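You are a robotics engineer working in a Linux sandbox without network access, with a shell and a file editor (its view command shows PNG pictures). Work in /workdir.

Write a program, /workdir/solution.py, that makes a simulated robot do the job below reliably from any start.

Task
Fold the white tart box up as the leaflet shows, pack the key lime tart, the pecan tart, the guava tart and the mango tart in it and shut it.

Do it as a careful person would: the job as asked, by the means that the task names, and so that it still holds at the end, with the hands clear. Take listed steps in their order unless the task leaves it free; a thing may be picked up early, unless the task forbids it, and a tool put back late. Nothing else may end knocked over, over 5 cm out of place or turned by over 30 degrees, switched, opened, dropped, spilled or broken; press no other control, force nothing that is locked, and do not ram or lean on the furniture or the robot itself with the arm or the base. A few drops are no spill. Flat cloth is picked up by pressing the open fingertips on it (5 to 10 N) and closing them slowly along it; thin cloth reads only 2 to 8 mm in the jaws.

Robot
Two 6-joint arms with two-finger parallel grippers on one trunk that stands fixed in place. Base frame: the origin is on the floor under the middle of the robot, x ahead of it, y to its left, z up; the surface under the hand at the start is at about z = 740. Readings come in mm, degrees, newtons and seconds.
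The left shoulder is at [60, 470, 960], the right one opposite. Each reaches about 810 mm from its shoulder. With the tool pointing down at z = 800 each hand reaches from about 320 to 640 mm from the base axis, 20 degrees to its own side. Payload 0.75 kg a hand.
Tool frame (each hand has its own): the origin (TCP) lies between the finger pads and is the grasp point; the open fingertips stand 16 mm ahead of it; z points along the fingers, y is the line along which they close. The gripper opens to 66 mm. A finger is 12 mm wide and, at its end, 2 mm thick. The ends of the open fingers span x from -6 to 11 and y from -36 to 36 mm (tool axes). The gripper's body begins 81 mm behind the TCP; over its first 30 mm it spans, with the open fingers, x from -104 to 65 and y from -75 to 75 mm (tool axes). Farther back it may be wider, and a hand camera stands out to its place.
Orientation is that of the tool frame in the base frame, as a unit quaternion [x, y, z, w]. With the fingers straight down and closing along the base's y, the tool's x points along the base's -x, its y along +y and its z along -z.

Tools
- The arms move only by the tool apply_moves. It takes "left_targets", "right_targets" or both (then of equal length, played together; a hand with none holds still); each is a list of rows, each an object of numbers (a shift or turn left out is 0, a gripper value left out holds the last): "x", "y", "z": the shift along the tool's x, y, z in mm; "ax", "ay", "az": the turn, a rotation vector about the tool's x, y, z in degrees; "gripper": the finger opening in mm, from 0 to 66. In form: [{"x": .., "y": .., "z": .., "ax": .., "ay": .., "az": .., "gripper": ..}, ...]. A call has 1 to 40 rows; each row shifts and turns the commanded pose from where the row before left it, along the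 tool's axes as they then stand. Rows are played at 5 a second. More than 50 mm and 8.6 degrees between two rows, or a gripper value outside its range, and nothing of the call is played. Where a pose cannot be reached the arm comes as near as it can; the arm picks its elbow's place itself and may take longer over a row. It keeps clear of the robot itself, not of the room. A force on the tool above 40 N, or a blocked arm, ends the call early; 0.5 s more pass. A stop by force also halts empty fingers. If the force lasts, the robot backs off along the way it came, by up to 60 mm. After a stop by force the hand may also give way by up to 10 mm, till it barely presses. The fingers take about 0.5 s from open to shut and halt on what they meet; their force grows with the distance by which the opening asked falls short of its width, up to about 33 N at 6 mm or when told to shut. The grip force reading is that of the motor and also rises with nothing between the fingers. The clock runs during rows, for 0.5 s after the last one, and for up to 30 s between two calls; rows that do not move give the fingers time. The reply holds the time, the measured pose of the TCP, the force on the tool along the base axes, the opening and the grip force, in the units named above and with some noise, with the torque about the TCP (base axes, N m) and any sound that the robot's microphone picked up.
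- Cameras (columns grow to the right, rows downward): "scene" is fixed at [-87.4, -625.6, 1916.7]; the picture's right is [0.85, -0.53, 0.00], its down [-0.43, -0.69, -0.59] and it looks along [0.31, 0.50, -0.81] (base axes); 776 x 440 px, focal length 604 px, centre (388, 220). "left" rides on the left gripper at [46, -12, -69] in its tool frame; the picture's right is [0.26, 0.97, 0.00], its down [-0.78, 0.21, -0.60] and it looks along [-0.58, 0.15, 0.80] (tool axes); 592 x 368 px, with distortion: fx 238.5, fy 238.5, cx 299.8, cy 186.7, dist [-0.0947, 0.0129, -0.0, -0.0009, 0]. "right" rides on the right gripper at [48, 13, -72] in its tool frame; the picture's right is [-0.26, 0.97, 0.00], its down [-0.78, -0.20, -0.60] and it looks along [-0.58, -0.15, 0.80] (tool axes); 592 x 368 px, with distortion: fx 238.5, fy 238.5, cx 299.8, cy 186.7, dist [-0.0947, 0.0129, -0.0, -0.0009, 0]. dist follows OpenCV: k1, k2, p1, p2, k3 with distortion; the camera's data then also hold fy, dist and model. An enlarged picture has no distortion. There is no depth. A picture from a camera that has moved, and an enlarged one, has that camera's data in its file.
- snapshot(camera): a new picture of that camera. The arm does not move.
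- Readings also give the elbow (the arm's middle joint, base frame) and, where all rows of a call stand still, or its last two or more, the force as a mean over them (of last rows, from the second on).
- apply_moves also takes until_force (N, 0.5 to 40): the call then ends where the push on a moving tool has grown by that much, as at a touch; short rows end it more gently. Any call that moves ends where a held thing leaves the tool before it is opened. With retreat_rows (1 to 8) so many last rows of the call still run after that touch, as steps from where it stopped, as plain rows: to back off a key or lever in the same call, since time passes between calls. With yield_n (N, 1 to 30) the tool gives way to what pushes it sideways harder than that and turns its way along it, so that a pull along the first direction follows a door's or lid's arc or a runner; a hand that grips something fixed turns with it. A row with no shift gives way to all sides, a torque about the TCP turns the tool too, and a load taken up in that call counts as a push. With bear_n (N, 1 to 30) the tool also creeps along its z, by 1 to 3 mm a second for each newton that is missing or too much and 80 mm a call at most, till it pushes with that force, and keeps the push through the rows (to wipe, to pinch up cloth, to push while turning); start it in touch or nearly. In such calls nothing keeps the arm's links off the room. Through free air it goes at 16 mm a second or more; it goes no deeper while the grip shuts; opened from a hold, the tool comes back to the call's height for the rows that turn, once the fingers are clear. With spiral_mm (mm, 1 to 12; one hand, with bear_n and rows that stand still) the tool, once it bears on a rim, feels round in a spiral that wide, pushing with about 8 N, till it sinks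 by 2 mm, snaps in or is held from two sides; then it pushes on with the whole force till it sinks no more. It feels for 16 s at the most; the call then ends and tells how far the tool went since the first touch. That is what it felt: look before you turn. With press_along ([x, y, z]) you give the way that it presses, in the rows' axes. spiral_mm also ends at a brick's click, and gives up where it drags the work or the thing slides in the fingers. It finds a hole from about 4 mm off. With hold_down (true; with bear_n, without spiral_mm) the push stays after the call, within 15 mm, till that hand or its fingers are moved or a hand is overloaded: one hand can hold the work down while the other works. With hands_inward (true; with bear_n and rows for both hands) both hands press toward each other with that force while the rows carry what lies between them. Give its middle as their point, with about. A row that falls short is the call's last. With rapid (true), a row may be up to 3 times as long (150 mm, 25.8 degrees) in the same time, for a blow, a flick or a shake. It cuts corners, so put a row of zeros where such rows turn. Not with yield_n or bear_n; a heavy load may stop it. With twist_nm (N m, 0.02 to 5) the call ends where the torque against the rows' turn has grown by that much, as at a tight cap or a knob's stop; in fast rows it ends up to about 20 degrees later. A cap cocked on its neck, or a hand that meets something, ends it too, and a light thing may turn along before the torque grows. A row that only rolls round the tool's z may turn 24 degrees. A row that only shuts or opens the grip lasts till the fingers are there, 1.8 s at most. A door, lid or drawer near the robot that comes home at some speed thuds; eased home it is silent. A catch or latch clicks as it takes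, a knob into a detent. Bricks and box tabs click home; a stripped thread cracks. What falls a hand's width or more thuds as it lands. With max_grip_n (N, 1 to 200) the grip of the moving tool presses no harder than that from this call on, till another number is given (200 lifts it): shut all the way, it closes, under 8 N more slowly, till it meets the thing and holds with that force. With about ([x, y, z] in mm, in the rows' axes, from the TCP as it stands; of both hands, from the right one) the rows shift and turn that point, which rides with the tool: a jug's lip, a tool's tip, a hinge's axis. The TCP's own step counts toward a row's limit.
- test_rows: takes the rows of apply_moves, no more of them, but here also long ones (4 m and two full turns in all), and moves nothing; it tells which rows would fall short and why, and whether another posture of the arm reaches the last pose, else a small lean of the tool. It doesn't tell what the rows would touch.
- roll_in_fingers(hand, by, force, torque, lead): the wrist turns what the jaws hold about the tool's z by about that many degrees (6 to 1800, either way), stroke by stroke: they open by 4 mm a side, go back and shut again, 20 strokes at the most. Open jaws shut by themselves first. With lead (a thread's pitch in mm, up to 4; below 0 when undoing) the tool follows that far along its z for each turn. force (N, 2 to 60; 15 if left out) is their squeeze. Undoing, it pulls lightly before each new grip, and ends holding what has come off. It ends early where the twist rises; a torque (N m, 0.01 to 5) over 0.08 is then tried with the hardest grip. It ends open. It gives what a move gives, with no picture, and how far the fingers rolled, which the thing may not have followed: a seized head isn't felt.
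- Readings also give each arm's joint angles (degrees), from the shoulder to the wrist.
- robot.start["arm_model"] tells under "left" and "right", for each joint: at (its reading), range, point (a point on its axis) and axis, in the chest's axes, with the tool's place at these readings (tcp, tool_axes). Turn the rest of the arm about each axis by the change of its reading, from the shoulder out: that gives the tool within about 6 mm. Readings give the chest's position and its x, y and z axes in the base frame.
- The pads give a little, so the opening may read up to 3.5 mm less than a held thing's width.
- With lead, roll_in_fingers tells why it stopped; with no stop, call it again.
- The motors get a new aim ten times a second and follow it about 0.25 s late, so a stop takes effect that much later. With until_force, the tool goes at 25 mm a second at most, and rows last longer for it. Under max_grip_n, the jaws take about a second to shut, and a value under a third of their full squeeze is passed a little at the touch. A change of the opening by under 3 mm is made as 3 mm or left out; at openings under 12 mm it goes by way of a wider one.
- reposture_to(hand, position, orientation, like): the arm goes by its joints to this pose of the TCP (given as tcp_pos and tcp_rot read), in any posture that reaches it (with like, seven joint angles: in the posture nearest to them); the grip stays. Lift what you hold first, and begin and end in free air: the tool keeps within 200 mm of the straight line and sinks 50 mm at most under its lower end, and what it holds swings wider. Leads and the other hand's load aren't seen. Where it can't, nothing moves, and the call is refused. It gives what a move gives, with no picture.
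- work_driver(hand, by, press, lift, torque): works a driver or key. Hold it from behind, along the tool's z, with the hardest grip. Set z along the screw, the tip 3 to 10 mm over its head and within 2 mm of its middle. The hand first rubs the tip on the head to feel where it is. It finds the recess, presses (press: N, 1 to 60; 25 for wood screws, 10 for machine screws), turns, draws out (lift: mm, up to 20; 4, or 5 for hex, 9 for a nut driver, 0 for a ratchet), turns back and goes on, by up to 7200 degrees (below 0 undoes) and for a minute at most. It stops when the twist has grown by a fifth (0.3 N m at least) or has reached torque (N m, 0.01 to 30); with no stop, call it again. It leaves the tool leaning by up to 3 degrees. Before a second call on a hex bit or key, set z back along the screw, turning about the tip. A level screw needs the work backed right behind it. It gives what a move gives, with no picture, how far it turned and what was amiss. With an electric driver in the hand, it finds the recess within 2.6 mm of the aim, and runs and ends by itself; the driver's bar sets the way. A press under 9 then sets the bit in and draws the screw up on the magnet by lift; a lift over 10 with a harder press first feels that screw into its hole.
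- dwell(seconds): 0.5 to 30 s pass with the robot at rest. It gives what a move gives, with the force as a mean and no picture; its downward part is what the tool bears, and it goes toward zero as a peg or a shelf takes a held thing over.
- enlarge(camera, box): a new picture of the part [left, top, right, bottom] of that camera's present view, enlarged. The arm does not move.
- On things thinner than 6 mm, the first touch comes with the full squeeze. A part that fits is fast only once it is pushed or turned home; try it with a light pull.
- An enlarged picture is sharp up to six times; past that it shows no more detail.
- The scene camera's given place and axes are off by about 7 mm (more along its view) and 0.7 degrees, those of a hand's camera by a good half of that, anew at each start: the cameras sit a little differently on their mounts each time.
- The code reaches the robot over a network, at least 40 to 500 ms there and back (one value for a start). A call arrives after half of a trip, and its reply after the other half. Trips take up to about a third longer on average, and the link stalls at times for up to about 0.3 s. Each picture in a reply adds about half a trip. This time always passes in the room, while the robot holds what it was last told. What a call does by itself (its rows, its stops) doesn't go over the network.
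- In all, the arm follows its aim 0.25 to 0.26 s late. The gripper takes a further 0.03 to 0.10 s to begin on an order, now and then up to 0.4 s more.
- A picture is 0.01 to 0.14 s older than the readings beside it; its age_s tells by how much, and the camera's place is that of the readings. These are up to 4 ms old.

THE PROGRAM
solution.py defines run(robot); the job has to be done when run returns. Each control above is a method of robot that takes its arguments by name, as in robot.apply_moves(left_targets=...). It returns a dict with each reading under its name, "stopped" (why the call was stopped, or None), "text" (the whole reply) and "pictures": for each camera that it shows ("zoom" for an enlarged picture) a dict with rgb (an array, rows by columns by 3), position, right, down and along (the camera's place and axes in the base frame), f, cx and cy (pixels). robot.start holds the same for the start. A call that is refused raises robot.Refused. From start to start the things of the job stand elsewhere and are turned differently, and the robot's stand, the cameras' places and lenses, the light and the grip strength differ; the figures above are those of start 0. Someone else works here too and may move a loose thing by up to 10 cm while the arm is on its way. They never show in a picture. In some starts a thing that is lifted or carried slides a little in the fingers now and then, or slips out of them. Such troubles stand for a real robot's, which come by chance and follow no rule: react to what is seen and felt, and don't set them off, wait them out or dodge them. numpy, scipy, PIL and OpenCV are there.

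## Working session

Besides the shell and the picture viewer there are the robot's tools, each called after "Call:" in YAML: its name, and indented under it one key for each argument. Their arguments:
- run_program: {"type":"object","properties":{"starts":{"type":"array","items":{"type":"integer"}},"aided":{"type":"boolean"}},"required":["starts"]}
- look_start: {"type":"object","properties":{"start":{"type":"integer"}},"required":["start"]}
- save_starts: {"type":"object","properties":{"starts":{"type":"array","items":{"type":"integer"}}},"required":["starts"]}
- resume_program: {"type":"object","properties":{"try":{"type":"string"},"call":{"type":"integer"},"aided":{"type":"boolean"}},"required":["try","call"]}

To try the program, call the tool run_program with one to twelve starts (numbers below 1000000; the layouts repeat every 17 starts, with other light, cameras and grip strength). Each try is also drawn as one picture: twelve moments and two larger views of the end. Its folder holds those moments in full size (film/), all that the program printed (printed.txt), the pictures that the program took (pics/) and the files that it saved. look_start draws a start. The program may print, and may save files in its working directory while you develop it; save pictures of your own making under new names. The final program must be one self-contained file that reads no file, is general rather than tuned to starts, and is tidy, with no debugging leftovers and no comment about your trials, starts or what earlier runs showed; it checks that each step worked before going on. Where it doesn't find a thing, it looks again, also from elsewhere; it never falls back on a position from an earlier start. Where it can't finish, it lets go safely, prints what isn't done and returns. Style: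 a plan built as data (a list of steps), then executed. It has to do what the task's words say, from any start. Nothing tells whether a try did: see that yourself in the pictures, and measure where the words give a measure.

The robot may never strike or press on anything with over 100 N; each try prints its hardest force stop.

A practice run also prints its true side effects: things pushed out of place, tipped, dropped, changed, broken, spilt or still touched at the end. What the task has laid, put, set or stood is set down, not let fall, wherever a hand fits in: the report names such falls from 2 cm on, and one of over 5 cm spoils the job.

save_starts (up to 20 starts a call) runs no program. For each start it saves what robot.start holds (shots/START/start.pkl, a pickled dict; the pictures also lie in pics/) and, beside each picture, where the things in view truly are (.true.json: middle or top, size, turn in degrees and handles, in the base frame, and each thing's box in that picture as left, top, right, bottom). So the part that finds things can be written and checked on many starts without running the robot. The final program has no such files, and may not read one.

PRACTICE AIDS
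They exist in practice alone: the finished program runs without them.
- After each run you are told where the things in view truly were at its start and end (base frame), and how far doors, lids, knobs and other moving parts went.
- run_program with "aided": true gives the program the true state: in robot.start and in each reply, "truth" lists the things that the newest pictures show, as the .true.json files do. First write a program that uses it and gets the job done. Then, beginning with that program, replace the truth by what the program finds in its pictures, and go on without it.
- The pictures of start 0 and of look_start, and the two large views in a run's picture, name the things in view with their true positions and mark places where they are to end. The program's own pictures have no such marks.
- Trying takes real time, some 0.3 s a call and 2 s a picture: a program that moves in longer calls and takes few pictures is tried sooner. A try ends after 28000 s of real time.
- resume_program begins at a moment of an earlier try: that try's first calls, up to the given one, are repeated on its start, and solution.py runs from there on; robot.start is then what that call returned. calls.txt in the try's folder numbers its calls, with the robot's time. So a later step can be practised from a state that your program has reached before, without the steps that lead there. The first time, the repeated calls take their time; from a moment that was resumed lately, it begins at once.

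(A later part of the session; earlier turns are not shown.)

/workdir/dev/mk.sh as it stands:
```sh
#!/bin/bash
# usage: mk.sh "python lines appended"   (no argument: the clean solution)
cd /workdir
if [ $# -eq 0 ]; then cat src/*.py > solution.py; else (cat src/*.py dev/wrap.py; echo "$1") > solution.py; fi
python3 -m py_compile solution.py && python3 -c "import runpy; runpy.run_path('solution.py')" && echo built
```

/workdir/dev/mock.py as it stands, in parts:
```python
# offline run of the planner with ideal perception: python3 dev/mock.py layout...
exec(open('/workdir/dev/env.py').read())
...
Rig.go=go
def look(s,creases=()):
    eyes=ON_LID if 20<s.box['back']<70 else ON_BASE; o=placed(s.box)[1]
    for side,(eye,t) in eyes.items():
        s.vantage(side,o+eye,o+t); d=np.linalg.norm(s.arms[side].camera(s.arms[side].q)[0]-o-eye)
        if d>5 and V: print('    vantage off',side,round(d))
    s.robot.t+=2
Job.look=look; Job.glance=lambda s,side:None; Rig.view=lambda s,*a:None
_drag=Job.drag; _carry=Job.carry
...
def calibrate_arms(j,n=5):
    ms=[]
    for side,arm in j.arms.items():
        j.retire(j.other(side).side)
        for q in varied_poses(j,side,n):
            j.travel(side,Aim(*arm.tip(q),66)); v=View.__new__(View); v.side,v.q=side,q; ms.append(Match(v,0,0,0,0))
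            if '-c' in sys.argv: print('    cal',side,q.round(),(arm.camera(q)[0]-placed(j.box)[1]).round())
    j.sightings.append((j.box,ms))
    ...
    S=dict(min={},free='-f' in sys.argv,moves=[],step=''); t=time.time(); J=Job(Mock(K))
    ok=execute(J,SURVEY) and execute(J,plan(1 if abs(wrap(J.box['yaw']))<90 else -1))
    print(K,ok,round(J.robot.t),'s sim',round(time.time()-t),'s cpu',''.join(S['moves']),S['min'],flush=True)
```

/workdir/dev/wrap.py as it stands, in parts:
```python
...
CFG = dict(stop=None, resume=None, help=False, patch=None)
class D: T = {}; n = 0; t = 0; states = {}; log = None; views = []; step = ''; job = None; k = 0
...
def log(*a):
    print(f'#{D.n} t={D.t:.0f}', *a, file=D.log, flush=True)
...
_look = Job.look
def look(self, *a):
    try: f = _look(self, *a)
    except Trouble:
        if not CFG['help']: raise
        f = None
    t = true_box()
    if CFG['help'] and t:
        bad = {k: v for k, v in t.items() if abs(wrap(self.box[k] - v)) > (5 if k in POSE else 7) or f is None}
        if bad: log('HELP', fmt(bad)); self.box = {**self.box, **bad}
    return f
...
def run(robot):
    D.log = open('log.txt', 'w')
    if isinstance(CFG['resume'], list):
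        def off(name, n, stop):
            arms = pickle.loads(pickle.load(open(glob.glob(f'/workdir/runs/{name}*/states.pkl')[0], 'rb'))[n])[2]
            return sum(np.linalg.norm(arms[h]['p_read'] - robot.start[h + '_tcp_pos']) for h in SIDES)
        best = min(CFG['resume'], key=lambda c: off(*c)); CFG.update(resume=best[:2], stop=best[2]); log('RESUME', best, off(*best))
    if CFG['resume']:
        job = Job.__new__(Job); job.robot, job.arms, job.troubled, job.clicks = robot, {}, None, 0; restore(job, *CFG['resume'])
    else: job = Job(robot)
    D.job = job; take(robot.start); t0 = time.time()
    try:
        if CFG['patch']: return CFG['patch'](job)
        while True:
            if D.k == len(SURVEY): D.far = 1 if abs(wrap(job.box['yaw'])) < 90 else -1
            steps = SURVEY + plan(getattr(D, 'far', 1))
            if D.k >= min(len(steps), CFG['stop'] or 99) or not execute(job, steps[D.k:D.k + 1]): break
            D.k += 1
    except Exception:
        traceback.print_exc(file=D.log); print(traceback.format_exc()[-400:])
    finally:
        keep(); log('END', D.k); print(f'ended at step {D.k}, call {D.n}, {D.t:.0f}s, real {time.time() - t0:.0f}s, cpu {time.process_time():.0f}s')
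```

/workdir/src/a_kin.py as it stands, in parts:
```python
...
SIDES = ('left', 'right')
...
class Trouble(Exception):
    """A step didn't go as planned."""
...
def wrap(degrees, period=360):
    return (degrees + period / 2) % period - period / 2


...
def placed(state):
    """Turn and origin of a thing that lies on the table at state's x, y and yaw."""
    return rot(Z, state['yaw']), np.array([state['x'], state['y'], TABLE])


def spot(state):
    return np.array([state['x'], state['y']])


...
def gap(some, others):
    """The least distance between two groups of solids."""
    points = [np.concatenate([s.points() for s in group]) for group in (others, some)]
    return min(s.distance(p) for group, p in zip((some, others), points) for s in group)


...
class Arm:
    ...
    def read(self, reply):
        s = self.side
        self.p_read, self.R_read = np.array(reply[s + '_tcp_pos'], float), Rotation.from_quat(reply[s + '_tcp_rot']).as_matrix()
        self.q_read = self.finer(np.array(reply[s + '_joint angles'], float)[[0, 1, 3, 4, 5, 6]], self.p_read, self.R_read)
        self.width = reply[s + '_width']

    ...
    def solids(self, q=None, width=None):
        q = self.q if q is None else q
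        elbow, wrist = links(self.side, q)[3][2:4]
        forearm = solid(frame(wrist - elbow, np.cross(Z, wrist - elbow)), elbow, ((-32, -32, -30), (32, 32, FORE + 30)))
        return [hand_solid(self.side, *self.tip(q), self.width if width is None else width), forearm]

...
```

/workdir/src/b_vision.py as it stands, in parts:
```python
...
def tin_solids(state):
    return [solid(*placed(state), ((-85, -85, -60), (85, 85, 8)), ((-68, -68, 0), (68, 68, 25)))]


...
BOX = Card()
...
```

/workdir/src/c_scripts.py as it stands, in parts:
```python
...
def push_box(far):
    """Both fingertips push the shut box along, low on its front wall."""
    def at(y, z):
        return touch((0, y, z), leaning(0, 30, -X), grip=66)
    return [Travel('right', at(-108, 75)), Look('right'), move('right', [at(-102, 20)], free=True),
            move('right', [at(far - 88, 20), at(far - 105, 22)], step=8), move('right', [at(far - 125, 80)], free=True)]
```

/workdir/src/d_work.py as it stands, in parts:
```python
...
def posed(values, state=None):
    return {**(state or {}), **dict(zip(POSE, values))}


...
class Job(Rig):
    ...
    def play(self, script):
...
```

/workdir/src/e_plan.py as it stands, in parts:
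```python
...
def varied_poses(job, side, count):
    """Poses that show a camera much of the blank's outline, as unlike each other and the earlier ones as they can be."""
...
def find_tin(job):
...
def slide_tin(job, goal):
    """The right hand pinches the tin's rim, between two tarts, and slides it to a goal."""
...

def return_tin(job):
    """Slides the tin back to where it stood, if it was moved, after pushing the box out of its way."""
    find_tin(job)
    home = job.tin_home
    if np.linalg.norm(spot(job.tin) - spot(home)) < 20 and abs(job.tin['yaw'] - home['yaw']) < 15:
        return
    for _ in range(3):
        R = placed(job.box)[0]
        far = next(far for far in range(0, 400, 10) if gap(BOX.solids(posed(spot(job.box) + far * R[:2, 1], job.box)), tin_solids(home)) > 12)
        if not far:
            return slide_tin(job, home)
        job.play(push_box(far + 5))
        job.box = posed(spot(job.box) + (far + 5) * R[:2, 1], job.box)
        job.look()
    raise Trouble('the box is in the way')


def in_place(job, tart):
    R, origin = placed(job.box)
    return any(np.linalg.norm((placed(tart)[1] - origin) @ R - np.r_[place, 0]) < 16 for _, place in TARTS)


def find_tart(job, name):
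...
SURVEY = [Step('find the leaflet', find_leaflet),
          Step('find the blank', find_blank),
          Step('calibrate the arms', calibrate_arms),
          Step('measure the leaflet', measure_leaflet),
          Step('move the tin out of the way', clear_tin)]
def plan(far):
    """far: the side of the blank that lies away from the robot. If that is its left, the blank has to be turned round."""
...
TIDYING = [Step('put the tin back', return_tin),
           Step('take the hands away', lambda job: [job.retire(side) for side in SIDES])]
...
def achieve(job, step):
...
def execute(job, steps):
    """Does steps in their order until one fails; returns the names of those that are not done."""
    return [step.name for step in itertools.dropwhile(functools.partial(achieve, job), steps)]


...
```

```bash
cd /workdir && cat src/b_vision.py
```

```text
# ---------------------------------------------------------------- pictures

def camera_axes(picture):
    return turn(rotvec(np.column_stack([picture[k] for k in ('right', 'down', 'along')])))


# What makes a thing stand out from its surroundings, given red, green and blue.
FEATURES = {'card': lambda r, g, b: (g + b - r) / 2,
            'paper': lambda r, g, b: np.minimum(g, b) - 2 * np.maximum(b - r - 10, 0) - np.maximum(r - g, 0),
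            'pastry': lambda r, g, b: g - b,
            'not table': lambda r, g, b: 100 * np.clip(1 - (r - g) / (0.35 * r + 10), 0, 1)}
FLOOR = 12.
DIRECTIONS = 16


class View:
    """A picture, the pose of its camera, and which of its pixels the robot leaves open."""

    def __init__(self, picture, pose, in_the_way, side=None, q=None):
        self.rgb = np.asarray(picture['rgb'], np.float32)
        (self.p, self.R), self.side, self.q = pose, side, q
        self.f = np.array([picture['f'], picture.get('fy', picture['f'])], float)
        self.c = np.array([picture['cx'], picture['cy']], float) - 0.5
        self.dist = np.array(picture.get('dist', np.zeros(5)), float)
        self.maps = {}
        height, width = self.rgb.shape[:2]
        grid = np.stack(np.meshgrid(np.arange(2, width, 4.), np.arange(2, height, 4.)), -1)
        rays = self.rays(grid.reshape(-1, 2))
        hidden = np.any([s.blocks(self.p, rays) for s in in_the_way], 0).reshape(grid.shape[:2]).astype(np.uint8)
        self.open = 1 - cv2.resize(cv2.dilate(hidden, np.ones((3, 3))), (width, height), interpolation=cv2.INTER_NEAREST)
        self.open[:4] = self.open[-4:] = self.open[:, :4] = self.open[:, -4:] = 0

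    def pixels(self, local):
        z = np.maximum(local[..., 2], 1e-3)
        x, y = local[..., 0] / z, local[..., 1] / z
        k1, k2, p1, p2, k3 = self.dist
        r = np.minimum(x * x + y * y, 6.)
        bent = [x * k + 2 * p1 * x * y + p2 * (r + 2 * x * x), y * k + p1 * (r + 2 * y * y) + 2 * p2 * x * y]
        return np.stack(bent, -1) * self.f + self.c

    def project(self, points, pose=None):
        p, R = pose or (self.p, self.R)
        return self.pixels((points - p) @ R)

    def edges(self, points, tangents, pose=None):
        """Where an outline that runs anticlockwise lies in the picture, and its outward normals there."""
        uv = self.project(points, pose)
        t = self.project(points + tangents, pose) - uv
        return uv, t[..., ::-1] * [-1, 1] / (np.linalg.norm(t, axis=-1, keepdims=True) + 1e-9)

    def rays(self, uv):
        guess = np.clip((uv - self.c) / self.f, -3, 3)
        for _ in range(8):
            local = np.column_stack([guess, np.ones(len(guess))])
            guess = np.clip(guess + (uv - self.pixels(local)) / self.f, -3, 3)
        return local @ self.R.T

    def cells(self, uv):
        height, width = self.open.shape
        return np.clip(uv[..., 1] + 0.5, 0, height - 1).astype(int), np.clip(uv[..., 0] + 0.5, 0, width - 1).astype(int)

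    def shows(self, uv):
        return self.open[self.cells(uv)] > 0

    def feature(self, name):
        if name not in self.maps:
            self.maps[name] = np.maximum(FEATURES[name](*cv2.split(cv2.GaussianBlur(self.rgb, (0, 0), 0.6))), 0)
        return self.maps[name]

    def votes(self, name, radius):
        """For each direction and pixel: how much it speaks for an edge there, within a radius, where the feature ends."""
        if (name, radius) not in self.maps:
            F = self.feature(name)
            gx, gy = cv2.Sobel(F, cv2.CV_32F, 1, 0) / 8, cv2.Sobel(F, cv2.CV_32F, 0, 1) / 8
            drop = 3 * np.hypot(gx, gy) / (cv2.dilate(F, np.ones((5, 5))) + FLOOR)
            strength = np.clip((drop - 0.25) / 0.3, 0, 1) * self.open
            heading = np.degrees(np.arctan2(-gy, -gx))
            disc = cv2.getStructuringElement(cv2.MORPH_ELLIPSE, (2 * radius + 1,) * 2)
            maps = [cv2.dilate(strength * (np.abs(wrap(heading - k * 360 / DIRECTIONS)) < 24), disc) for k in range(DIRECTIONS)]
            self.maps[name, radius] = np.array([(cv2.GaussianBlur(m, (0, 0), 0.6 * radius) - 0.35) * self.open for m in maps], np.float16)
        return self.maps[name, radius]

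    def score(self, name, radius, points, tangents):
        uv, n = self.edges(points, tangents)
        k = np.rint(np.arctan2(n[..., 1], n[..., 0]) * DIRECTIONS / (2 * np.pi)).astype(int) % DIRECTIONS
        return self.votes(name, radius)[(k,) + self.cells(uv)].sum(-1, dtype=float)

    def match(self, name, uv, normals, reach):
        """Searches along each normal for the place where the feature ends: whether it is there, and the place."""
        s = np.arange(-reach - 3, reach + 3.01, 0.5)
        line = np.clip(uv[:, None] + normals[:, None] * s[:, None], -99, 9999).astype(np.float32)
        F = cv2.remap(self.feature(name), line[..., 0], line[..., 1], cv2.INTER_LINEAR)
        k, rows = np.arange(6, len(s) - 6), np.arange(len(uv))[:, None]
        drop = (F[:, k - 3] - F[:, k + 3]) * self.shows(line[:, k])
        relative = drop / (F[:, k - 3] + FLOOR)
        best = (np.sqrt(np.maximum(drop * relative, 0)) * (relative > 0.3) * (1 - 0.5 * np.abs(s[k]) / reach)).argmax(1)
        near = k[best][:, None] + np.arange(-4, 5)
        weight = np.maximum(F[rows, near - 1] - F[rows, near + 1], 0) ** 2 + 1e-9
        offset = (weight * s[near]).sum(1) / weight.sum(1)
        return relative[rows[:, 0], best] > 0.3, uv + normals * offset[:, None]


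# ---------------------------------------------------------------- the things

def along_outline(corners, spacing):
    """Evenly spaced points on a closed outline, with its direction at each."""
    corners, points, tangents = np.array(corners, float), [], []
    for a, b in zip(corners, np.roll(corners, -1, 0)):
        count = int(round(np.linalg.norm(b - a) / spacing))
        points += [a + (b - a) * (k + 0.5) / count for k in range(count)]
        tangents += [unit(b - a)] * count
    return np.array(points), np.array(tangents)


class Outline:
    """A rigid thing, known by an outline that runs anticlockwise as the cameras see it."""

    def __init__(self, feature, corners, spacing):
        self.feature = feature
        self.points, self.tangents = along_outline(corners, spacing)

    def choose(self, view, state):
        return np.arange(len(self.points))

    def place(self, state, chosen):
        R, origin = placed(state)
        return self.points[chosen] @ R.T + origin, self.tangents[chosen] @ R.T


TART = Outline('pastry', [(24.6 * cs(a)[0], 24.6 * cs(a)[1], 22) for a in range(0, 360, 10)], 4)
TIN = Outline('not table', [(85, -85, 5), (85, 85, 5), (-85, 85, 5), (-85, -85, 5)], 8)
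LEAFLET = Outline('paper', [(0, 212, 1), (0, -212, 1), (146, -212, 267), (146, 212, 267)], 10)


def leaflet_solids(state):
    R, origin = placed(state)
    return [solid(R @ rot(Y, 28.7), origin, ((0, -213, 0), (170, 213, 305)))]


def tin_solids(state):
    return [solid(*placed(state), ((-85, -85, -60), (85, 85, 8)), ((-68, -68, 0), (68, 68, 25)))]


CARD = 3.
TABLE_EDGE = (180, 240)  # the least and greatest x at which the table may begin


def box_panels():
    """name: (parent, a point on the crease, its axis, outline), in the flat blank's axes: x across, y toward the lid."""
    def both(*half):
        return list(half) + [(-x, y) for x, y in half[::-1]]
    panels = {'base': (None, None, None, both((91.4, -83.2), (91.4, 79.8))),
              'front': ('base', (0, -83.2), -X, both((92.6, -136.2), (92.6, -83.2))),
              'rim': ('front', (0, -136.2), -X, both((88.4, -143.1), (88.4, -136.2))),
              'inner': ('rim', (0, -143.1), -X, both((32.8, -192.7), (34.8, -195.6), (65.8, -195.6), (67.8, -192.7),
                                                     (85.6, -192.7), (88.4, -143.1))),
              'back': ('base', (0, 79.8), X, both((91.2, 79.8), (91.2, 132.9))),
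              'lid': ('back', (0, 132.9), X, both((87.3, 132.9), (87.3, 286))),
              'flap': ('lid', (0, 286), X, both((82, 286), (70.3, 331.2)))}
    for s in (1, -1):
        def own(*points):
            return [(s * x, y) for x, y in points[::s]]
        panels['side', s] = ('base', (s * 91.4, 0), -s * Y, own((91.4, -80.2), (144.2, -80.2), (144.2, 76.6), (91.4, 76.6)))
        panels['ear', s, -1] = (('side', s), (0, -80), -X, own((94.7, -138.7), (132, -138.7), (142, -119), (142, -80), (94.7, -80)))
        panels['ear', s, 1] = (('side', s), (0, 76.4), X, own((94.7, 76.4), (142, 76.4), (142, 116.7), (132.3, 136.7), (94.7, 136.7)))
        panels['wing', s] = ('lid', (s * 86.8, 0), -s * Y, own((86.8, 139.3), (97.7, 142.6), (104.5, 147.5), (114, 159), (122.3, 172),
                                                               (131.1, 188.4), (131.1, 262), (86.8, 278.8)))
    return panels


class Card:
    """The box: panels on creases. Its state holds x, y, yaw and, under each panel's name, the angle of its crease."""
    feature = 'card'

    def __init__(self):
        self.panels = box_panels()
        self.names = list(self.panels)
        self.labels = np.full((1200, 640), -1, np.int16)
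        samples = []
        for k, (*_, corners) in enumerate(self.panels.values()):
            cv2.fillPoly(self.labels, [np.rint((np.array(corners) + (160, 220)) * 32).astype(np.int32)], k, shift=4)
            points, tangents = along_outline([c + (0,) for c in corners], 5)
            samples.append((np.full(len(points), k), points, tangents))
        self.panel, self.points, self.tangents = map(np.concatenate, zip(*samples))
        self.cut = self.label(self.points + 1.2 * np.cross(self.tangents, Z)) < 0

    def label(self, points):
        return self.labels[np.clip(np.rint((points[..., 1] + 220) * 2), 0, 1199).astype(int),
                           np.clip(np.rint((points[..., 0] + 160) * 2), 0, 639).astype(int)]

    def beyond(self, crease):
        """The panels that turn with a crease."""
        out = [crease]
        for name, (parent, *_) in self.panels.items():
            if parent in out:
                out.append(name)
        return out

    def fold(self, state):
        """For each panel, the turn and shift that take it from the flat blank to where it is."""
        out = {'base': placed(state)}
        for name, (parent, point, axis, _) in self.panels.items():
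            if parent:
                (R, origin), Q, hinge = out[parent], rot(axis, state.get(name, 0.)), np.r_[point, CARD / 2]
                out[name] = R @ Q, origin + R @ (hinge - Q @ hinge)
        return map(np.array, zip(*out.values()))

    def solids(self, state):
        return [solid(R, origin, (np.r_[np.min(panel[3], 0), 0], np.r_[np.max(panel[3], 0), CARD]))
                for R, origin, panel in zip(*self.fold(state), self.panels.values())]

    def edge(self, state):
        index = np.arange(0, len(self.points), 2)
        return self.place(state, np.column_stack([index, 0 * index]))[0]

    def choose(self, view, state):
        """The stretches of edge that should stand out in a view: against the table, or by their brown cut."""
        R, origin = self.fold(state)
        eye = np.einsum('kji,kj->ki', R, view.p - origin)
        above = eye[self.panel, 2] > CARD / 2
        chosen = np.column_stack([np.arange(len(above)), above])
        points, tangents = self.place(state, chosen)
        uv, n = view.edges(points, tangents)

        def first_panel(pixels):
            rays = np.einsum('kji,nj->kni', R, view.rays(pixels))
            faces = np.where(eye[:, 2] > CARD / 2, CARD, 0)
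            depth = (faces - eye[:, 2])[:, None] / np.where(rays[..., 2] == 0, 1e-9, rays[..., 2])
            hit = (self.label(eye[:, None] + rays * depth[..., None]) == np.arange(len(R))[:, None]) & (depth > 0)
            depth = np.where(hit, depth, np.inf)
            return depth.argmin(0), depth.min(0)
        inside, depth_inside = first_panel(uv - 2 * n)
        depth_outside = first_panel(uv + 4 * n)[1]
        other_face = self.place(state, np.column_stack([chosen[:, 0], ~above]))[0]
        cut_shows = self.cut & (((view.project(other_face) - uv) * n).sum(1) > 1.5)
        behind = depth_outside > (points - view.p) @ view.R[:, 2] + 6
        stands_out = np.isinf(depth_outside) & (points[:, 0] > TABLE_EDGE[0]) | cut_shows & behind & np.isfinite(depth_outside)
        return chosen[(inside == self.panel) & np.isfinite(depth_inside) & stands_out]

    def place(self, state, chosen):
        (R, origin), (index, above) = self.fold(state), chosen.T
        k = self.panel[index]
        points = np.einsum('nij,nj->ni', R[k], self.points[index] + np.outer(above, CARD * Z)) + origin[k]
        return points, np.einsum('nij,nj->ni', R[k], self.tangents[index]) * (2 * above - 1)[:, None]

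    def among(self, chosen, names):
        return np.isin(self.panel[chosen[:, 0]], [self.names.index(name) for name in names])


BOX = Card()
CREASE_RANGES = {'side': (0, 140), 'ear': (-60, 140), 'front': (0, 110), 'back': (0, 110), 'wing': (0, 150), 'flap': (0, 120)}


# ---------------------------------------------------------------- finding them

def improve(misses, z, noise, rounds):
    """Gauss-Newton steps toward small misses, of which those far above the noise count little, and small values z."""
    for _ in range(rounds):
        miss = misses(z)
        slopes = np.column_stack([(misses(z + 1e-3 * way) - miss) / 1e-3 for way in np.eye(len(z))])
        weighted = slopes.T / (noise ** 2 + miss ** 2) / 4
        z = z - np.linalg.solve(weighted @ slopes + np.eye(len(z)), weighted @ miss + z)
    return z


def radius_for(view, state, step):
    return int(np.clip(0.6 * step * view.f[0] / np.linalg.norm(view.p - placed(state)[1]) + 1, 2, 12))


def score_places(thing, views, state, spread, step, yaws, most=160):
    """Scores a grid of places round a state: (scores, their x and y, their yaw)."""
    axes = [np.arange(-(reach // step), reach // step + 1) * step for reach in spread]
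    places = spot(state) + np.stack(np.meshgrid(*axes), -1).reshape(-1, 2)
    shifts = np.column_stack([places, np.zeros(len(places))])[:, None]
    scores = np.zeros((len(yaws), len(places)))
    for view in views:
        chosen = thing.choose(view, state)
        chosen = chosen[::len(chosen) // most + 1]
        for k, yaw in enumerate(yaws):
            points, tangents = thing.place({**state, 'x': 0, 'y': 0, 'yaw': yaw}, chosen)
            scores[k] += view.score(thing.feature, radius_for(view, state, step), points + shifts, tangents)
    return scores, places


def search(thing, views, state, spread, step, turns):
    yaws = state['yaw'] + np.asarray(turns, float)
    scores, places = score_places(thing, views, state, spread, step, yaws)
    k, j = np.unravel_index(scores.argmax(), scores.shape)
    return {**state, 'x': places[j, 0], 'y': places[j, 1], 'yaw': wrap(yaws[k])}


def likely_angles(state, crease):
    """The angles to try for a crease. The front wall's rim and inner wall curl alike, and the lid swings with the back wall."""
    if crease == 'lid':
        return [{'back': back, 'lid': lid, 'flap': state['flap'] and (90 if back + lid > 160 else 50)}
                for back in range(3, 94, 5) for lid in range(2, 98, 5)]
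    curls = [{'rim': angle, 'inner': angle} for angle in (0, 45, 60, 90)] if crease == 'front' else [{}]
    least, most = CREASE_RANGES[crease if isinstance(crease, str) else crease[0]]
    return [{crease: angle, **curl} for angle in range(least, most + 1, 4) for curl in curls]


def search_crease(views, state, crease):
    panels = BOX.beyond('back' if crease == 'lid' else crease)

    def score(trial):
        chosen = [BOX.choose(view, trial) for view in views]
        return sum(view.score('card', 3, *BOX.place(trial, some[BOX.among(some, panels)])) for view, some in zip(views, chosen))
    return max(({**state, **angles} for angles in likely_angles(state, crease)), key=score)


Match = namedtuple('Match', 'view chosen found uv normals')
Fit = namedtuple('Fit', 'state share count matches')


def refine(thing, views, state, doubts, slack=(1., 0.2), reaches=(8, 5, 3, 2)):
    """Pulls the outline onto the edges in the pictures. doubts: how far each value may be off; slack: each camera."""
    scale = np.r_[list(doubts.values()), np.tile(np.repeat(slack, 3), len(views))]

    def unpack(z):
        x = z * scale
        poses = [(view.p + e[:3], turn(e[3:]) @ view.R) for view, e in zip(views, x[len(doubts):].reshape(-1, 6))]
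        return {**state, **{name: state.get(name, 0.) + change for name, change in zip(doubts, x)}}, poses

    def misses(z):
        now, poses = unpack(z)
        return [((m.view.project(thing.place(now, m.chosen)[0], pose) - m.uv) * m.normals).sum(1) for m, pose in zip(matches, poses)]

    def found_misses(z):
        return np.concatenate([some[m.found] for some, m in zip(misses(z), matches)])

    z = np.zeros(len(scale))
    for reach in reaches:
        (now, poses), matches = unpack(z), []
        for view, pose in zip(views, poses):
            chosen = thing.choose(view, now)
            uv, normals = view.edges(*thing.place(now, chosen), pose)
            shown = view.shows(uv)
            if shown.any():
                matches.append(Match(view, chosen[shown], *view.match(thing.feature, uv[shown], normals[shown], reach), normals[shown]))
            else:
                matches.append(Match(view, chosen[shown], shown[shown], uv[shown], normals[shown]))
        z = improve(found_misses, z, reach / 4, 3)
    matches = [m._replace(found=m.found & (np.abs(miss) < 1.3)) for m, miss in zip(matches, misses(z))]
    found = np.concatenate([m.found for m in matches])
    return Fit(unpack(z)[0], found.sum() / max(len(found), 1), found.sum(), matches)


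def support(fit, panels):
    """How many of the edge points of some panels were found, and what share of those looked for."""
    found = np.concatenate([m.found[BOX.among(m.chosen, panels)] for m in fit.matches])
    return found.sum(), found.sum() / max(len(found), 1)


def match_blank(view, state):
    """The edges of the flat blank against the table, in a view whose pose is only roughly known; None if too few are found."""
    options = []
    for tilt in itertools.product((0, -4, 4), repeat=2):
        tilted = copy.copy(view)
        tilted.R = view.R @ turn((*tilt, 0))
        rough = search(BOX, [tilted], state, (140, 140), 10, range(-20, 21, 4))
        match = refine(BOX, [tilted], rough, {'x': 10, 'y': 10, 'yaw': 4}, (8, 3), (14, 9, 5, 3, 2)).matches[0]
        on_table = view.feature('not table')[view.cells(match.uv + 3 * match.normals)] < 60
        expected = on_table | (BOX.place(state, match.chosen)[0][:, 0] > TABLE_EDGE[1])
        share, found = (match.found & expected).sum() / max(expected.sum(), 1), match.found & on_table
        if share > 0.75 and found.sum() > 40:
            options.append((found.sum() * share ** 2, match._replace(found=found)))
            if share > 0.9:
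                break
    return max(options, key=lambda option: option[0])[1] if options else None


def find_tarts(view, around, spread):
    """The tarts that a view shows round a place, best first."""
    (scores,), places = score_places(TART, [view], {**around, 'yaw': 0}, spread, 4, [0])
    tarts = []
    while scores.max() > 4 and len(tarts) < 6:
        x, y = places[scores.argmax()]
        scores[np.linalg.norm(places - (x, y), axis=1) < 38] = 0
        fit = refine(TART, [view], {'x': x, 'y': y, 'yaw': 0}, {'x': 10, 'y': 10}, (0.01, 0.01), (6, 4))
        match = fit.matches[0]
        uv = view.project(TART.place(fit.state, match.chosen)[0])
        on_rim = np.linalg.norm(uv - match.uv, axis=1) < 2.2 * view.f[0] / np.linalg.norm(view.p - placed(fit.state)[1]) + 0.7
        if on_rim.sum() >= 18 and on_rim.mean() > 0.7:
            tarts.append({**fit.state, 'flavour': flavour(view, fit.state), 'seen': on_rim.sum() / len(TART.points)})
    return tarts


def flavour(view, tart):
    """Tells the filling by differences between its colours, which glare leaves alone, measured against the crust's."""
    def colours(radii, z):
        ring = [(r * cs(a)[0], r * cs(a)[1], z) for r in radii for a in range(0, 360, 8)]
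        uv = view.project(placed(tart)[1] + np.array(ring))
        return view.rgb[view.cells(uv)][view.shows(uv)]
    filling, crust = colours((11, 13, 15), 21), colours((22,), 23)
    if len(filling) < 20 or len(crust) < 10:
        return None
    red, green, blue = filling.T / max(np.percentile(crust, 60, axis=0) @ (1, 0, -1), 1)
    if np.median(red - green) < 0.06:
        return 'key lime'
    if np.percentile(green - blue, 25) > 0.35:
        return 'mango'
    return 'guava' if np.percentile(green - blue, 85) > 0.43 else 'pecan'


ERROR_SIZES = np.repeat([3., 15, 3.5, 8, 0.4, 0.5], [6, 3, 2, 1, 3, 2])


def calibrate(arms, sightings):
    """Fits each arm's errors, and the places of the flat blank, to its edges as seen from many poses.

    sightings: for each place where the blank lay, its state and the matches made there.
    Returns the mean miss in each view, in pixels."""
    def unpack(z):
        errors = dict(zip(SIDES, z[:34].reshape(2, 17) * ERROR_SIZES))
        return errors, [{**state, 'x': state['x'] + x, 'y': state['y'] + y, 'yaw': state['yaw'] + yaw}
                        for (state, _), (x, y, yaw) in zip(sightings, z[34:].reshape(-1, 3) * (100, 100, 20))]

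    def misses(z):
        (errors, states), out = unpack(z), []
        for state, seen in zip(states, edges):
            R, origin = placed(state)
            for view, points, uv, normals in seen:
                pose = arms[view.side].camera(view.q, errors[view.side])
                out.append(((view.project(points @ R.T + origin, pose) - uv) * normals).sum(1))
        return out

    edges = [[(m.view, BOX.place({'x': 0, 'y': 0, 'yaw': 0}, m.chosen[m.found])[0] - TABLE * Z, m.uv[m.found], m.normals[m.found])
              for m in matches] for _, matches in sightings]
    z = np.concatenate([arms[side].errors / ERROR_SIZES for side in SIDES] + [np.zeros(3 * len(sightings))])
    z = improve(lambda z: np.concatenate(misses(z)), z, 1.8, 10)
    errors, states = unpack(z)
    for side in SIDES:
        arms[side].errors = errors[side]
    for (state, _), new in zip(sightings, states):
        state.update(new)
    return np.array([np.abs(some).mean() for some in misses(z)])
```

```bash
cd /workdir && python3 - <<'EOF'
import re
p='src/e_plan.py'; s=open(p).read()
old=s[s.index('def return_tin(job):'):s.index('def in_place(job, tart):')]
new='''def return_tin(job):
    """Slides the tin back to where it stood, if it was moved, after pushing the shut box out of its way."""
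    home = job.tin_home
    if not home:
        return
    find_tin(job)
    if np.linalg.norm(spot(job.tin) - spot(home)) < 20 and abs(job.tin['yaw'] - home['yaw']) < 15:
        return
    for _ in range(3):
        ahead = placed(job.box)[0][:2, 1]
        far = next(far for far in itertools.count(0, 10) if gap(BOX.solids(posed(spot(job.box) + far * ahead, job.box)), tin_solids(home)) > 12)
        if not far:
            return slide_tin(job, home)
        if job.clicks < 2:
            break
        job.play(push_box(far + 5))
        job.box = posed(spot(job.box) + (far + 5) * ahead, job.box)
        job.look()
    raise Trouble('the box is in the way')


'''
s=s.replace(old,new); open(p,'w').write(s)

p='dev/wrap.py'; s=open(p).read()
s=s.replace('''def look(self, *a):
    try: f = _look(self, *a)''','''def look(self, *a, **kw):
    try: f = _look(self, *a, **kw)''')
s=s.replace('''            steps = SURVEY + plan(getattr(D, 'far', 1))
            if D.k >= min(len(steps), CFG['stop'] or 99) or not execute(job, steps[D.k:D.k + 1]): break
            D.k += 1''','''            steps = SURVEY + plan(getattr(D, 'far', 1)) + TIDYING
            if D.k >= min(len(steps), CFG['stop'] or 99): break
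            if not achieve(job, steps[D.k]):
                print('GAVE UP at', D.k, steps[D.k].name); log('GAVE UP')
                if D.k < len(steps) - 2: D.k = len(steps) - 3
            D.k += 1''')
s=s.replace("job.robot, job.arms, job.troubled, job.clicks = robot, {}, None, 0;","job.robot, job.arms, job.troubled, job.clicks, job.lost, job.poses_tried = robot, {}, None, 0, False, {h: [] for h in SIDES};")
open(p,'w').write(s)

p='dev/mock.py'; s=open(p).read()
s=s.replace("def look(s,creases=()):","def look(s,creases=(),also=()):").replace("    s.robot.t+=2\nJob.look","    s.robot.t+=2; return True\nJob.look")
s=s.replace("ok=execute(J,SURVEY) and execute(J,plan(1 if abs(wrap(J.box['yaw']))<90 else -1))","ok=execute(J,SURVEY) or execute(J,plan(1 if abs(wrap(J.box['yaw']))<90 else -1)+TIDYING) or 'ok'")
s=s.replace("        for q in varied_poses(j,side,n):","        qs=varied_poses(j,side,n); S['moves'].append(str(len(qs)))\n        for q in qs:")
open(p,'w').write(s)
EOF
cat dev/env.py dev/sum.sh; (python3 dev/mock.py 0 1 2 3 4 5 6 7 8 > /tmp/m1.txt 2>&1 &  python3 dev/mock.py 9 10 11 12 13 14 15 16 > /tmp/m2.txt 2>&1; wait); cat /tmp/m1.txt /tmp/m2.txt
```

```text
import glob,pickle,json,sys,time,os
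exec(''.join(open(f).read() for f in sorted(glob.glob('/workdir/src/*.py'))))
np.set_printoptions(precision=1,suppress=True,linewidth=190)
def fmt(st): return ' '.join(f"{k if isinstance(k,str) else k[0]+''.join('+' if v>0 else '-' for v in k[1:])}={v:.1f}" for k,v in st.items() if isinstance(v,(int,float,np.floating)))
def draw(view,items,k=1):
    im=np.ascontiguousarray(view.rgb[:,:,::-1].astype(np.uint8)); im[view.open==0]=im[view.open==0]//2+np.array([60,0,0],np.uint8)
    im=cv2.resize(im,None,fx=k,fy=k)
    for thing,st in items:
        ch=thing.choose(view,st); uv,n=view.edges(*thing.place(st,ch)); ok=view.shows(uv)
        if not ok.any(): continue
        f,m=view.match(thing.feature,uv[ok],n[ok],2)
        for p,g in zip(uv[ok],f&(np.linalg.norm(m-uv[ok],axis=1)<1.5)): cv2.circle(im,tuple(np.rint((p+.5)*k-.5).astype(int).tolist()),1,(0,255,0) if g else (255,0,255),-1)
    return im
def sheet(ims,cols,fn='/tmp/a.png',scale=1):
    ims=[cv2.resize(i,None,fx=scale,fy=scale,interpolation=cv2.INTER_AREA) for i in ims]; ims+=[ims[0]*0]*(-len(ims)%cols)
    cv2.imwrite(fn,np.vstack([np.hstack(ims[i:i+cols]) for i in range(0,len(ims),cols)]))
def load(run,n):
    d=pickle.load(open(glob.glob(f'/workdir/runs/{run}/view{n:04d}.pkl')[0],'rb')); v=View.__new__(View); v.__dict__.update(d['v'],rgb=d['rgb'].astype(np.float32),maps={}); d['view']=v; return d
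def views_of(run): return [int(f[-8:-4]) for f in sorted(glob.glob(f'/workdir/runs/{run}/view*.pkl'))]
def job_at(run,n):
    k,_,arms,fields,sight,T,far=pickle.loads(pickle.load(open(f'/workdir/runs/{run}/states.pkl','rb'))[n]); j=Job.__new__(Job); j.__dict__.update(fields); j.arms={}
    for h in SIDES: j.arms[h]=Arm.__new__(Arm); j.arms[h].__dict__.update(arms[h])
    return j
#!/bin/bash
# short account of runs: dev/sum.sh 064
for d in /workdir/runs/$1*; do echo "== $(basename $d) $(tail -1 $d/log.txt)"; python3 - $d <<'P'
import sys,re
step=''; out=[]; last=''
for l in open(sys.argv[1]+'/log.txt'):
    l=l.strip()
    if 'STEP' in l: step=l.split('STEP ')[1].split()[0]+'@'+l.split()[0]
    elif ' fit(' in l: last=re.sub(r' x=\S+ y=\S+ yaw=\S+| side-=-\S+|\[.*\]| \S+s$','',l.split(') ',1)[1])
    elif 'FAILED' in l or 'RAISED' in l or 'REFUSED' in l or 'Error' in l or (re.search('-> ok .',l)): print('  ',step,l.split(None,2)[2][:110],'|',last[:90])
    elif 'TEXT' in l and 'left the tool' not in l and 'click' not in l: print('  ',step,l[:150])
P
done
0 ok 1053 s sim 19 s cpu 55d55cccc {'turn': (8, 'raise the front wall'), 'fixed': (14, 'crease a wing'), 'arms': (14, 'raise a side')}
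1 ok 1029 s sim 19 s cpu 5555cccc {'turn': (9, 'crease a wing'), 'fixed': (27, 'raise a side'), 'arms': (14, 'raise a side')}
2 ok 1054 s sim 19 s cpu 55d55cccc {'turn': (8, 'raise the front wall'), 'fixed': (14, 'crease a wing'), 'arms': (14, 'raise a side')}
3 ok 1053 s sim 19 s cpu 55d55cccc {'turn': (8, 'raise the front wall'), 'fixed': (10, 'fold an ear in'), 'arms': (14, 'raise a side')}
4 ok 1090 s sim 18 s cpu 55d55cccc {'turn': (8, 'raise the front wall'), 'fixed': (14, 'crease a wing'), 'arms': (14, 'raise a side')}
5 ok 1181 s sim 23 s cpu 55d55cccccc {'turn': (8, 'crease a wing'), 'fixed': (23, 'calibrate the arms'), 'arms': (14, 'raise a side')}
6 ok 1055 s sim 17 s cpu 55d55cccc {'turn': (10, 'calibrate the arms'), 'fixed': (14, 'crease a wing'), 'arms': (14, 'raise a side')}
7 ok 1129 s sim 22 s cpu 55d55ccccc {'turn': (8, 'crease a wing'), 'fixed': (27, 'raise a side'), 'arms': (14, 'raise a side')}
8 ok 1079 s sim 17 s cpu 55d55cccc {'turn': (9, 'raise the front wall'), 'fixed': (13, 'turn the lid to the left'), 'arms': (15, 'fold an ear in')}
9 ok 1037 s sim 18 s cpu 5555cccc {'turn': (8, 'raise a side'), 'fixed': (14, 'crease a wing'), 'arms': (14, 'raise a side')}
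10 ok 1059 s sim 20 s cpu 55d55cccc {'turn': (8, 'raise the front wall'), 'fixed': (14, 'crease a wing'), 'arms': (14, 'raise a side')}
11 ok 1124 s sim 25 s cpu 55d55ccccc {'turn': (11, 'crease a wing'), 'fixed': (3, 'raise a side'), 'arms': (14, 'raise a side')}
12 ok 1029 s sim 17 s cpu 5555cccc {'turn': (8, 'raise the front wall'), 'fixed': (14, 'crease a wing'), 'arms': (14, 'raise a side')}
13 ok 1076 s sim 17 s cpu 55d55cccc {'turn': (11, 'calibrate the arms there'), 'fixed': (14, 'crease a wing'), 'arms': (14, 'raise a side')}
14 ok 1190 s sim 23 s cpu 55d55cccccc {'turn': (8, 'crease a wing'), 'fixed': (27, 'raise a side'), 'arms': (14, 'raise a side')}
15 ok 1109 s sim 20 s cpu 55d55cccc {'turn': (8, 'crease a wing'), 'fixed': (13, 'turn the lid to the left'), 'arms': (15, 'fold an ear in')}
16 ok 1152 s sim 22 s cpu 55dd55cccc {'turn': (9, 'crease a wing'), 'fixed': (27, 'raise a side'), 'arms': (14, 'raise the front wall')}
```

```bash
cd /workdir && dev/mk.sh "CFG.update()" && df -h /workdir | tail -1 && du -sh runs
```

```text
built
/dev/vda        252G  5.0G   77G   7% /
3.6G	runs
```

Call:
run_program:
  starts: [103,104,106,107,108,110,111,112,113,114,116,118]
  aided: true

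```text
start 103: the program did not end by itself; ended at 243 s after 97 calls; force stops 0; side effects: tart box is still touched; tart box left side is still touched; picture: runs/075_start103/film.png
truly, at the start (base frame, mm): white tart box middle [334.0, 127.0, 741.0], turned -12.0 degrees; key lime tart middle [432.0, -169.0, 754.0], turned -94.0 degrees; white tart box inside top [334.0, 129.0, 743.0], turned -12.0 degrees; pecan tart middle [426.0, -251.0, 754.0], turned -69.0 degrees; guava tart middle [513.0, -175.0, 754.0], turned -44.0 degrees; mango tart middle [508.0, -256.0, 754.0], turned -19.0 degrees; white tart box front wall middle [312.0, 21.0, 741.0], turned to -0.0 degrees (shut 90.0, open 0.0); white tart box wall top middle [306.0, -8.0, 741.0], turned to -0.0 degrees (shut 90.0, open 0.0); small baking tin middle [470.0, -213.0, 744.0], turned -94.0 degrees; white tart box right side middle [450.0, 104.0, 741.0], turned to 0.0 degrees (shut 90.0, open 0.0); white tart box right front ear middle [428.0, -2.0, 741.0], turned to -0.0 degrees (shut 90.0, open 0.0); white tart box inner wall middle [300.0, -37.0, 741.0], turned to -0.0 degrees (shut 90.0, open 0.0); white tart box left side middle [218.0, 151.0, 741.0], turned to -0.0 degrees (shut 90.0, open 0.0); white tart box left front ear middle [197.0, 45.0, 741.0], turned to -0.0 degrees (shut 90.0, open 0.0); white tart box back wall middle [355.0, 233.0, 741.0], turned to -0.0 degrees (shut 90.0, open 0.0); white tart box right back ear middle [471.0, 209.0, 741.0], turned to 0.0 degrees (shut 90.0, open 0.0)
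truly, at the end (base frame, mm): white tart box middle [402.0, 93.0, 741.0], turned -6.0 degrees; key lime tart middle [432.0, -169.0, 754.0], turned -94.0 degrees; white tart box inside top [402.0, 94.0, 743.0], turned -6.0 degrees; pecan tart middle [426.0, -251.0, 754.0], turned -69.0 degrees; guava tart middle [513.0, -175.0, 754.0], turned -44.0 degrees; mango tart middle [508.0, -256.0, 754.0], turned -19.0 degrees; white tart box left side middle [333.0, 100.0, 756.0], turned to 147.2 degrees (shut 90.0, open 0.0); white tart box left back ear middle [336.0, 204.0, 767.0], turned to -26.0 degrees (shut 90.0, open 0.0); white tart box right side middle [493.0, 84.0, 768.0], turned to 89.6 degrees (shut 90.0, open 0.0); white tart box back wall middle [413.0, 200.0, 741.0], turned to 0.0 degrees (shut 90.0, open 0.0); white tart box front wall middle [391.0, -15.0, 742.0], turned to 0.0 degrees (shut 90.0, open 0.0); white tart box wall top middle [388.0, -45.0, 742.0], turned to -0.0 degrees (shut 90.0, open 0.0); white tart box right front ear middle [502.0, -19.0, 768.0], turned to -39.8 degrees (shut 90.0, open 0.0); white tart box left front ear middle [315.0, -4.0, 767.0], turned to -26.1 degrees (shut 90.0, open 0.0); white tart box inner wall middle [385.0, -74.0, 742.0], turned to -0.0 degrees (shut 90.0, open 0.0); white tart box right back ear middle [521.0, 183.0, 768.0], turned to -37.5 degrees (shut 90.0, open 0.0)
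truly, parts that move: white tart box front wall turns from 90 (shut) to 0 (open) degrees: -0 at the start, -0 to 0.1 on the way, 0 at the end; white tart box wall top turns from 90 (shut) to 0 (open) degrees: -0 at the start, -0 to -0 on the way, -0 at the end; white tart box right side turns from 90 (shut) to 0 (open) degrees: 0 at the start, 0 to 159.9 on the way, 89.6 at the end; white tart box right front ear turns from 90 (shut) to 0 (open) degrees: -0 at the start, -74.9 to -0 on the way, -39.8 at the end; white tart box inner wall turns from 90 (shut) to 0 (open) degrees: -0 at the start, -0 to -0 on the way, -0 at the end; white tart box left side turns from 90 (shut) to 0 (open) degrees: -0 at the start, -0 to 147.2 on the way, 147.2 at the end; white tart box left front ear turns from 90 (shut) to 0 (open) degrees: -0 at the start, -26.1 to 0.1 on the way, -26.1 at the end; white tart box back wall turns from 90 (shut) to 0 (open) degrees: -0 at the start, -0.1 to -0 on the way, 0 at the end

start 104: the program ran to its end; ended at 1154 s after 526 calls; force stops 0; side effects: tb pecan broken; picture: runs/075_start104/film.png
truly, at the start (base frame, mm): white tart box middle [295.0, 148.0, 741.0], turned 10.0 degrees; key lime tart middle [427.0, -334.0, 754.0], turned 34.0 degrees; white tart box inside top [295.0, 150.0, 743.0], turned 10.0 degrees; pecan tart middle [496.0, -289.0, 754.0], turned 59.0 degrees; guava tart middle [382.0, -266.0, 754.0], turned 84.0 degrees; mango tart middle [450.0, -220.0, 754.0], turned 109.0 degrees; small baking tin middle [439.0, -277.0, 744.0], turned 34.0 degrees; white tart box front wall middle [314.0, 42.0, 741.0], turned to -0.0 degrees (shut 90.0, open 0.0); white tart box wall top middle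 [320.0, 12.0, 741.0], turned to -0.0 degrees (shut 90.0, open 0.0); white tart box inner wall middle [325.0, -17.0, 741.0], turned to -0.0 degrees (shut 90.0, open 0.0); white tart box left front ear middle [198.0, 21.0, 741.0], turned to -0.0 degrees (shut 90.0, open 0.0); white tart box left side middle [179.0, 127.0, 741.0], turned to 0.0 degrees (shut 90.0, open 0.0); white tart box right front ear middle [430.0, 63.0, 741.0], turned to -0.0 degrees (shut 90.0, open 0.0); white tart box right side middle [411.0, 169.0, 741.0], turned to 0.0 degrees (shut 90.0, open 0.0); white tart box back wall middle [276.0, 255.0, 741.0], turned to -0.0 degrees (shut 90.0, open 0.0); white tart box left back ear middle [160.0, 233.0, 741.0], turned to 0.0 degrees (shut 90.0, open 0.0)
truly, at the end (base frame, mm): white tart box inside top [358.0, 13.0, 743.0], turned -9.0 degrees; small baking tin middle [439.0, -277.0, 744.0], turned 34.0 degrees; white tart box back wall middle [370.0, 93.0, 768.0], turned to 87.7 degrees (shut 90.0, open 0.0); white tart box wall top middle [345.0, -66.0, 794.0], turned to 93.9 degrees (shut 90.0, open 0.0); white tart box front wall middle [344.0, -69.0, 768.0], turned to 89.5 degrees (shut 90.0, open 0.0); white tart box inner wall middle [345.0, -62.0, 768.0], turned to 85.3 degrees (shut 90.0, open 0.0); white tart box lid flap middle [346.0, -58.0, 769.0], turned to 86.2 degrees (shut 90.0, open 0.0); white tart box lid middle [358.0, 18.0, 793.0], turned to 93.6 degrees (shut 90.0, open 0.0)
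truly, parts that move: white tart box front wall turns from 90 (shut) to 0 (open) degrees: -0 at the start, -2.6 to 90.5 on the way, 89.5 at the end; white tart box wall top turns from 90 (shut) to 0 (open) degrees: -0 at the start, -0.1 to 97.9 on the way, 93.9 at the end; white tart box inner wall turns from 90 (shut) to 0 (open) degrees: -0 at the start, -0 to 110.6 on the way, 85.3 at the end; white tart box left front ear turns from 90 (shut) to 0 (open) degrees: -0 at the start, -73.8 to 152.5 on the way, 89.6 at the end; white tart box left side turns from 90 (shut) to 0 (open) degrees: 0 at the start, 0 to 159.6 on the way, 89.9 at the end; white tart box right front ear turns from 90 (shut) to 0 (open) degrees: -0 at the start, -72.6 to 147.6 on the way, 89.6 at the end; white tart box right side turns from 90 (shut) to 0 (open) degrees: 0 at the start, 0 to 159.2 on the way, 90 at the end; white tart box back wall turns from 90 (shut) to 0 (open) degrees: -0 at the start, -0.9 to 90.5 on the way, 87.7 at the end
pack the pecan tart: stopped in row 4 (right hand): the held thing left the tool; the commanded pose is now the measured one
ended at step 31, call 526, 1154s, real 1949s, cpu 146s

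start 106: the simulator could not run this start; take another

start 107: the program ran to its end; ended at 1463 s after 585 calls; force stops 0; side effects: none; picture: runs/075_start107/film.png
truly, at the start (base frame, mm): white tart box middle [361.0, 247.0, 741.0], turned 9.0 degrees; key lime tart middle [376.0, -49.0, 754.0], turned -137.0 degrees; white tart box inside top [361.0, 249.0, 743.0], turned 9.0 degrees; pecan tart middle [316.0, -105.0, 754.0], turned -112.0 degrees; guava tart middle [432.0, -109.0, 754.0], turned -87.0 degrees; mango tart middle [372.0, -165.0, 754.0], turned -62.0 degrees; white tart box right side middle [478.0, 265.0, 741.0], turned to 0.0 degrees (shut 90.0, open 0.0); white tart box back wall middle [345.0, 354.0, 741.0], turned to -0.0 degrees (shut 90.0, open 0.0); white tart box right back ear middle [462.0, 371.0, 741.0], turned to 0.0 degrees (shut 90.0, open 0.0); white tart box front wall middle [378.0, 140.0, 741.0], turned to -0.0 degrees (shut 90.0, open 0.0); white tart box right front ear middle [494.0, 159.0, 741.0], turned to -0.0 degrees (shut 90.0, open 0.0); white tart box left side middle [245.0, 230.0, 741.0], turned to 0.0 degrees (shut 90.0, open 0.0); white tart box wall top middle [382.0, 111.0, 741.0], turned to -0.0 degrees (shut 90.0, open 0.0); white tart box left back ear middle [229.0, 336.0, 741.0], turned to 0.0 degrees (shut 90.0, open 0.0); white tart box lid middle [330.0, 456.0, 741.0], turned to 0.0 degrees (shut 90.0, open 0.0); white tart box inner wall middle [386.0, 82.0, 741.0], turned to -0.0 degrees (shut 90.0, open 0.0)
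truly, at the end (base frame, mm): white tart box inside top [363.0, 122.0, 743.0], turned -8.0 degrees; white tart box back wall middle [375.0, 202.0, 768.0], turned to 87.6 degrees (shut 90.0, open 0.0); white tart box lid middle [364.0, 128.0, 795.0], turned to 92.0 degrees (shut 90.0, open 0.0); white tart box left lid wing middle [279.0, 136.0, 775.0], turned to 93.0 degrees (shut 90.0, open 0.0); white tart box left side middle [273.0, 134.0, 768.0], turned to 89.9 degrees (shut 90.0, open 0.0); white tart box right side middle [454.0, 107.0, 768.0], turned to 89.9 degrees (shut 90.0, open 0.0); small baking tin middle [377.0, -108.0, 744.0], turned -138.0 degrees; white tart box wall top middle [352.0, 43.0, 794.0], turned to 94.0 degrees (shut 90.0, open 0.0); white tart box lid flap middle [353.0, 51.0, 774.0], turned to 87.7 degrees (shut 90.0, open 0.0); tart box leaflet middle [689.0, 258.0, 873.0], turned -86.0 degrees; white tart box inner wall middle [352.0, 47.0, 768.0], turned to 85.3 degrees (shut 90.0, open 0.0); white tart box front wall middle [351.0, 39.0, 768.0], turned to 89.5 degrees (shut 90.0, open 0.0)
truly, parts that move: white tart box right side turns from 90 (shut) to 0 (open) degrees: 0 at the start, 0 to 159.6 on the way, 89.9 at the end; white tart box back wall turns from 90 (shut) to 0 (open) degrees: -0 at the start, -1 to 90.5 on the way, 87.6 at the end; white tart box right back ear turns from 90 (shut) to 0 (open) degrees: 0 at the start, -70.5 to 154.2 on the way, 89.5 at the end; white tart box front wall turns from 90 (shut) to 0 (open) degrees: -0 at the start, -2.2 to 90.5 on the way, 89.5 at the end; white tart box right front ear turns from 90 (shut) to 0 (open) degrees: -0 at the start, -73.8 to 148.4 on the way, 89.6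 at the end; white tart box left side turns from 90 (shut) to 0 (open) degrees: 0 at the start, 0 to 157.8 on the way, 89.9 at the end; white tart box wall top turns from 90 (shut) to 0 (open) degrees: -0 at the start, -0.1 to 98.3 on the way, 94 at the end; white tart box left back ear turns from 90 (shut) to 0 (open) degrees: 0 at the start, -68.2 to 153.7 on the way, 89.5 at the end
crease a wing: the box seems to have moved
ended at step 31, call 585, 1463s, real 2305s, cpu 146s

start 108: the program ran to its end; ended at 1429 s after 534 calls; force stops 0; side effects: none; picture: runs/075_start108/film.png
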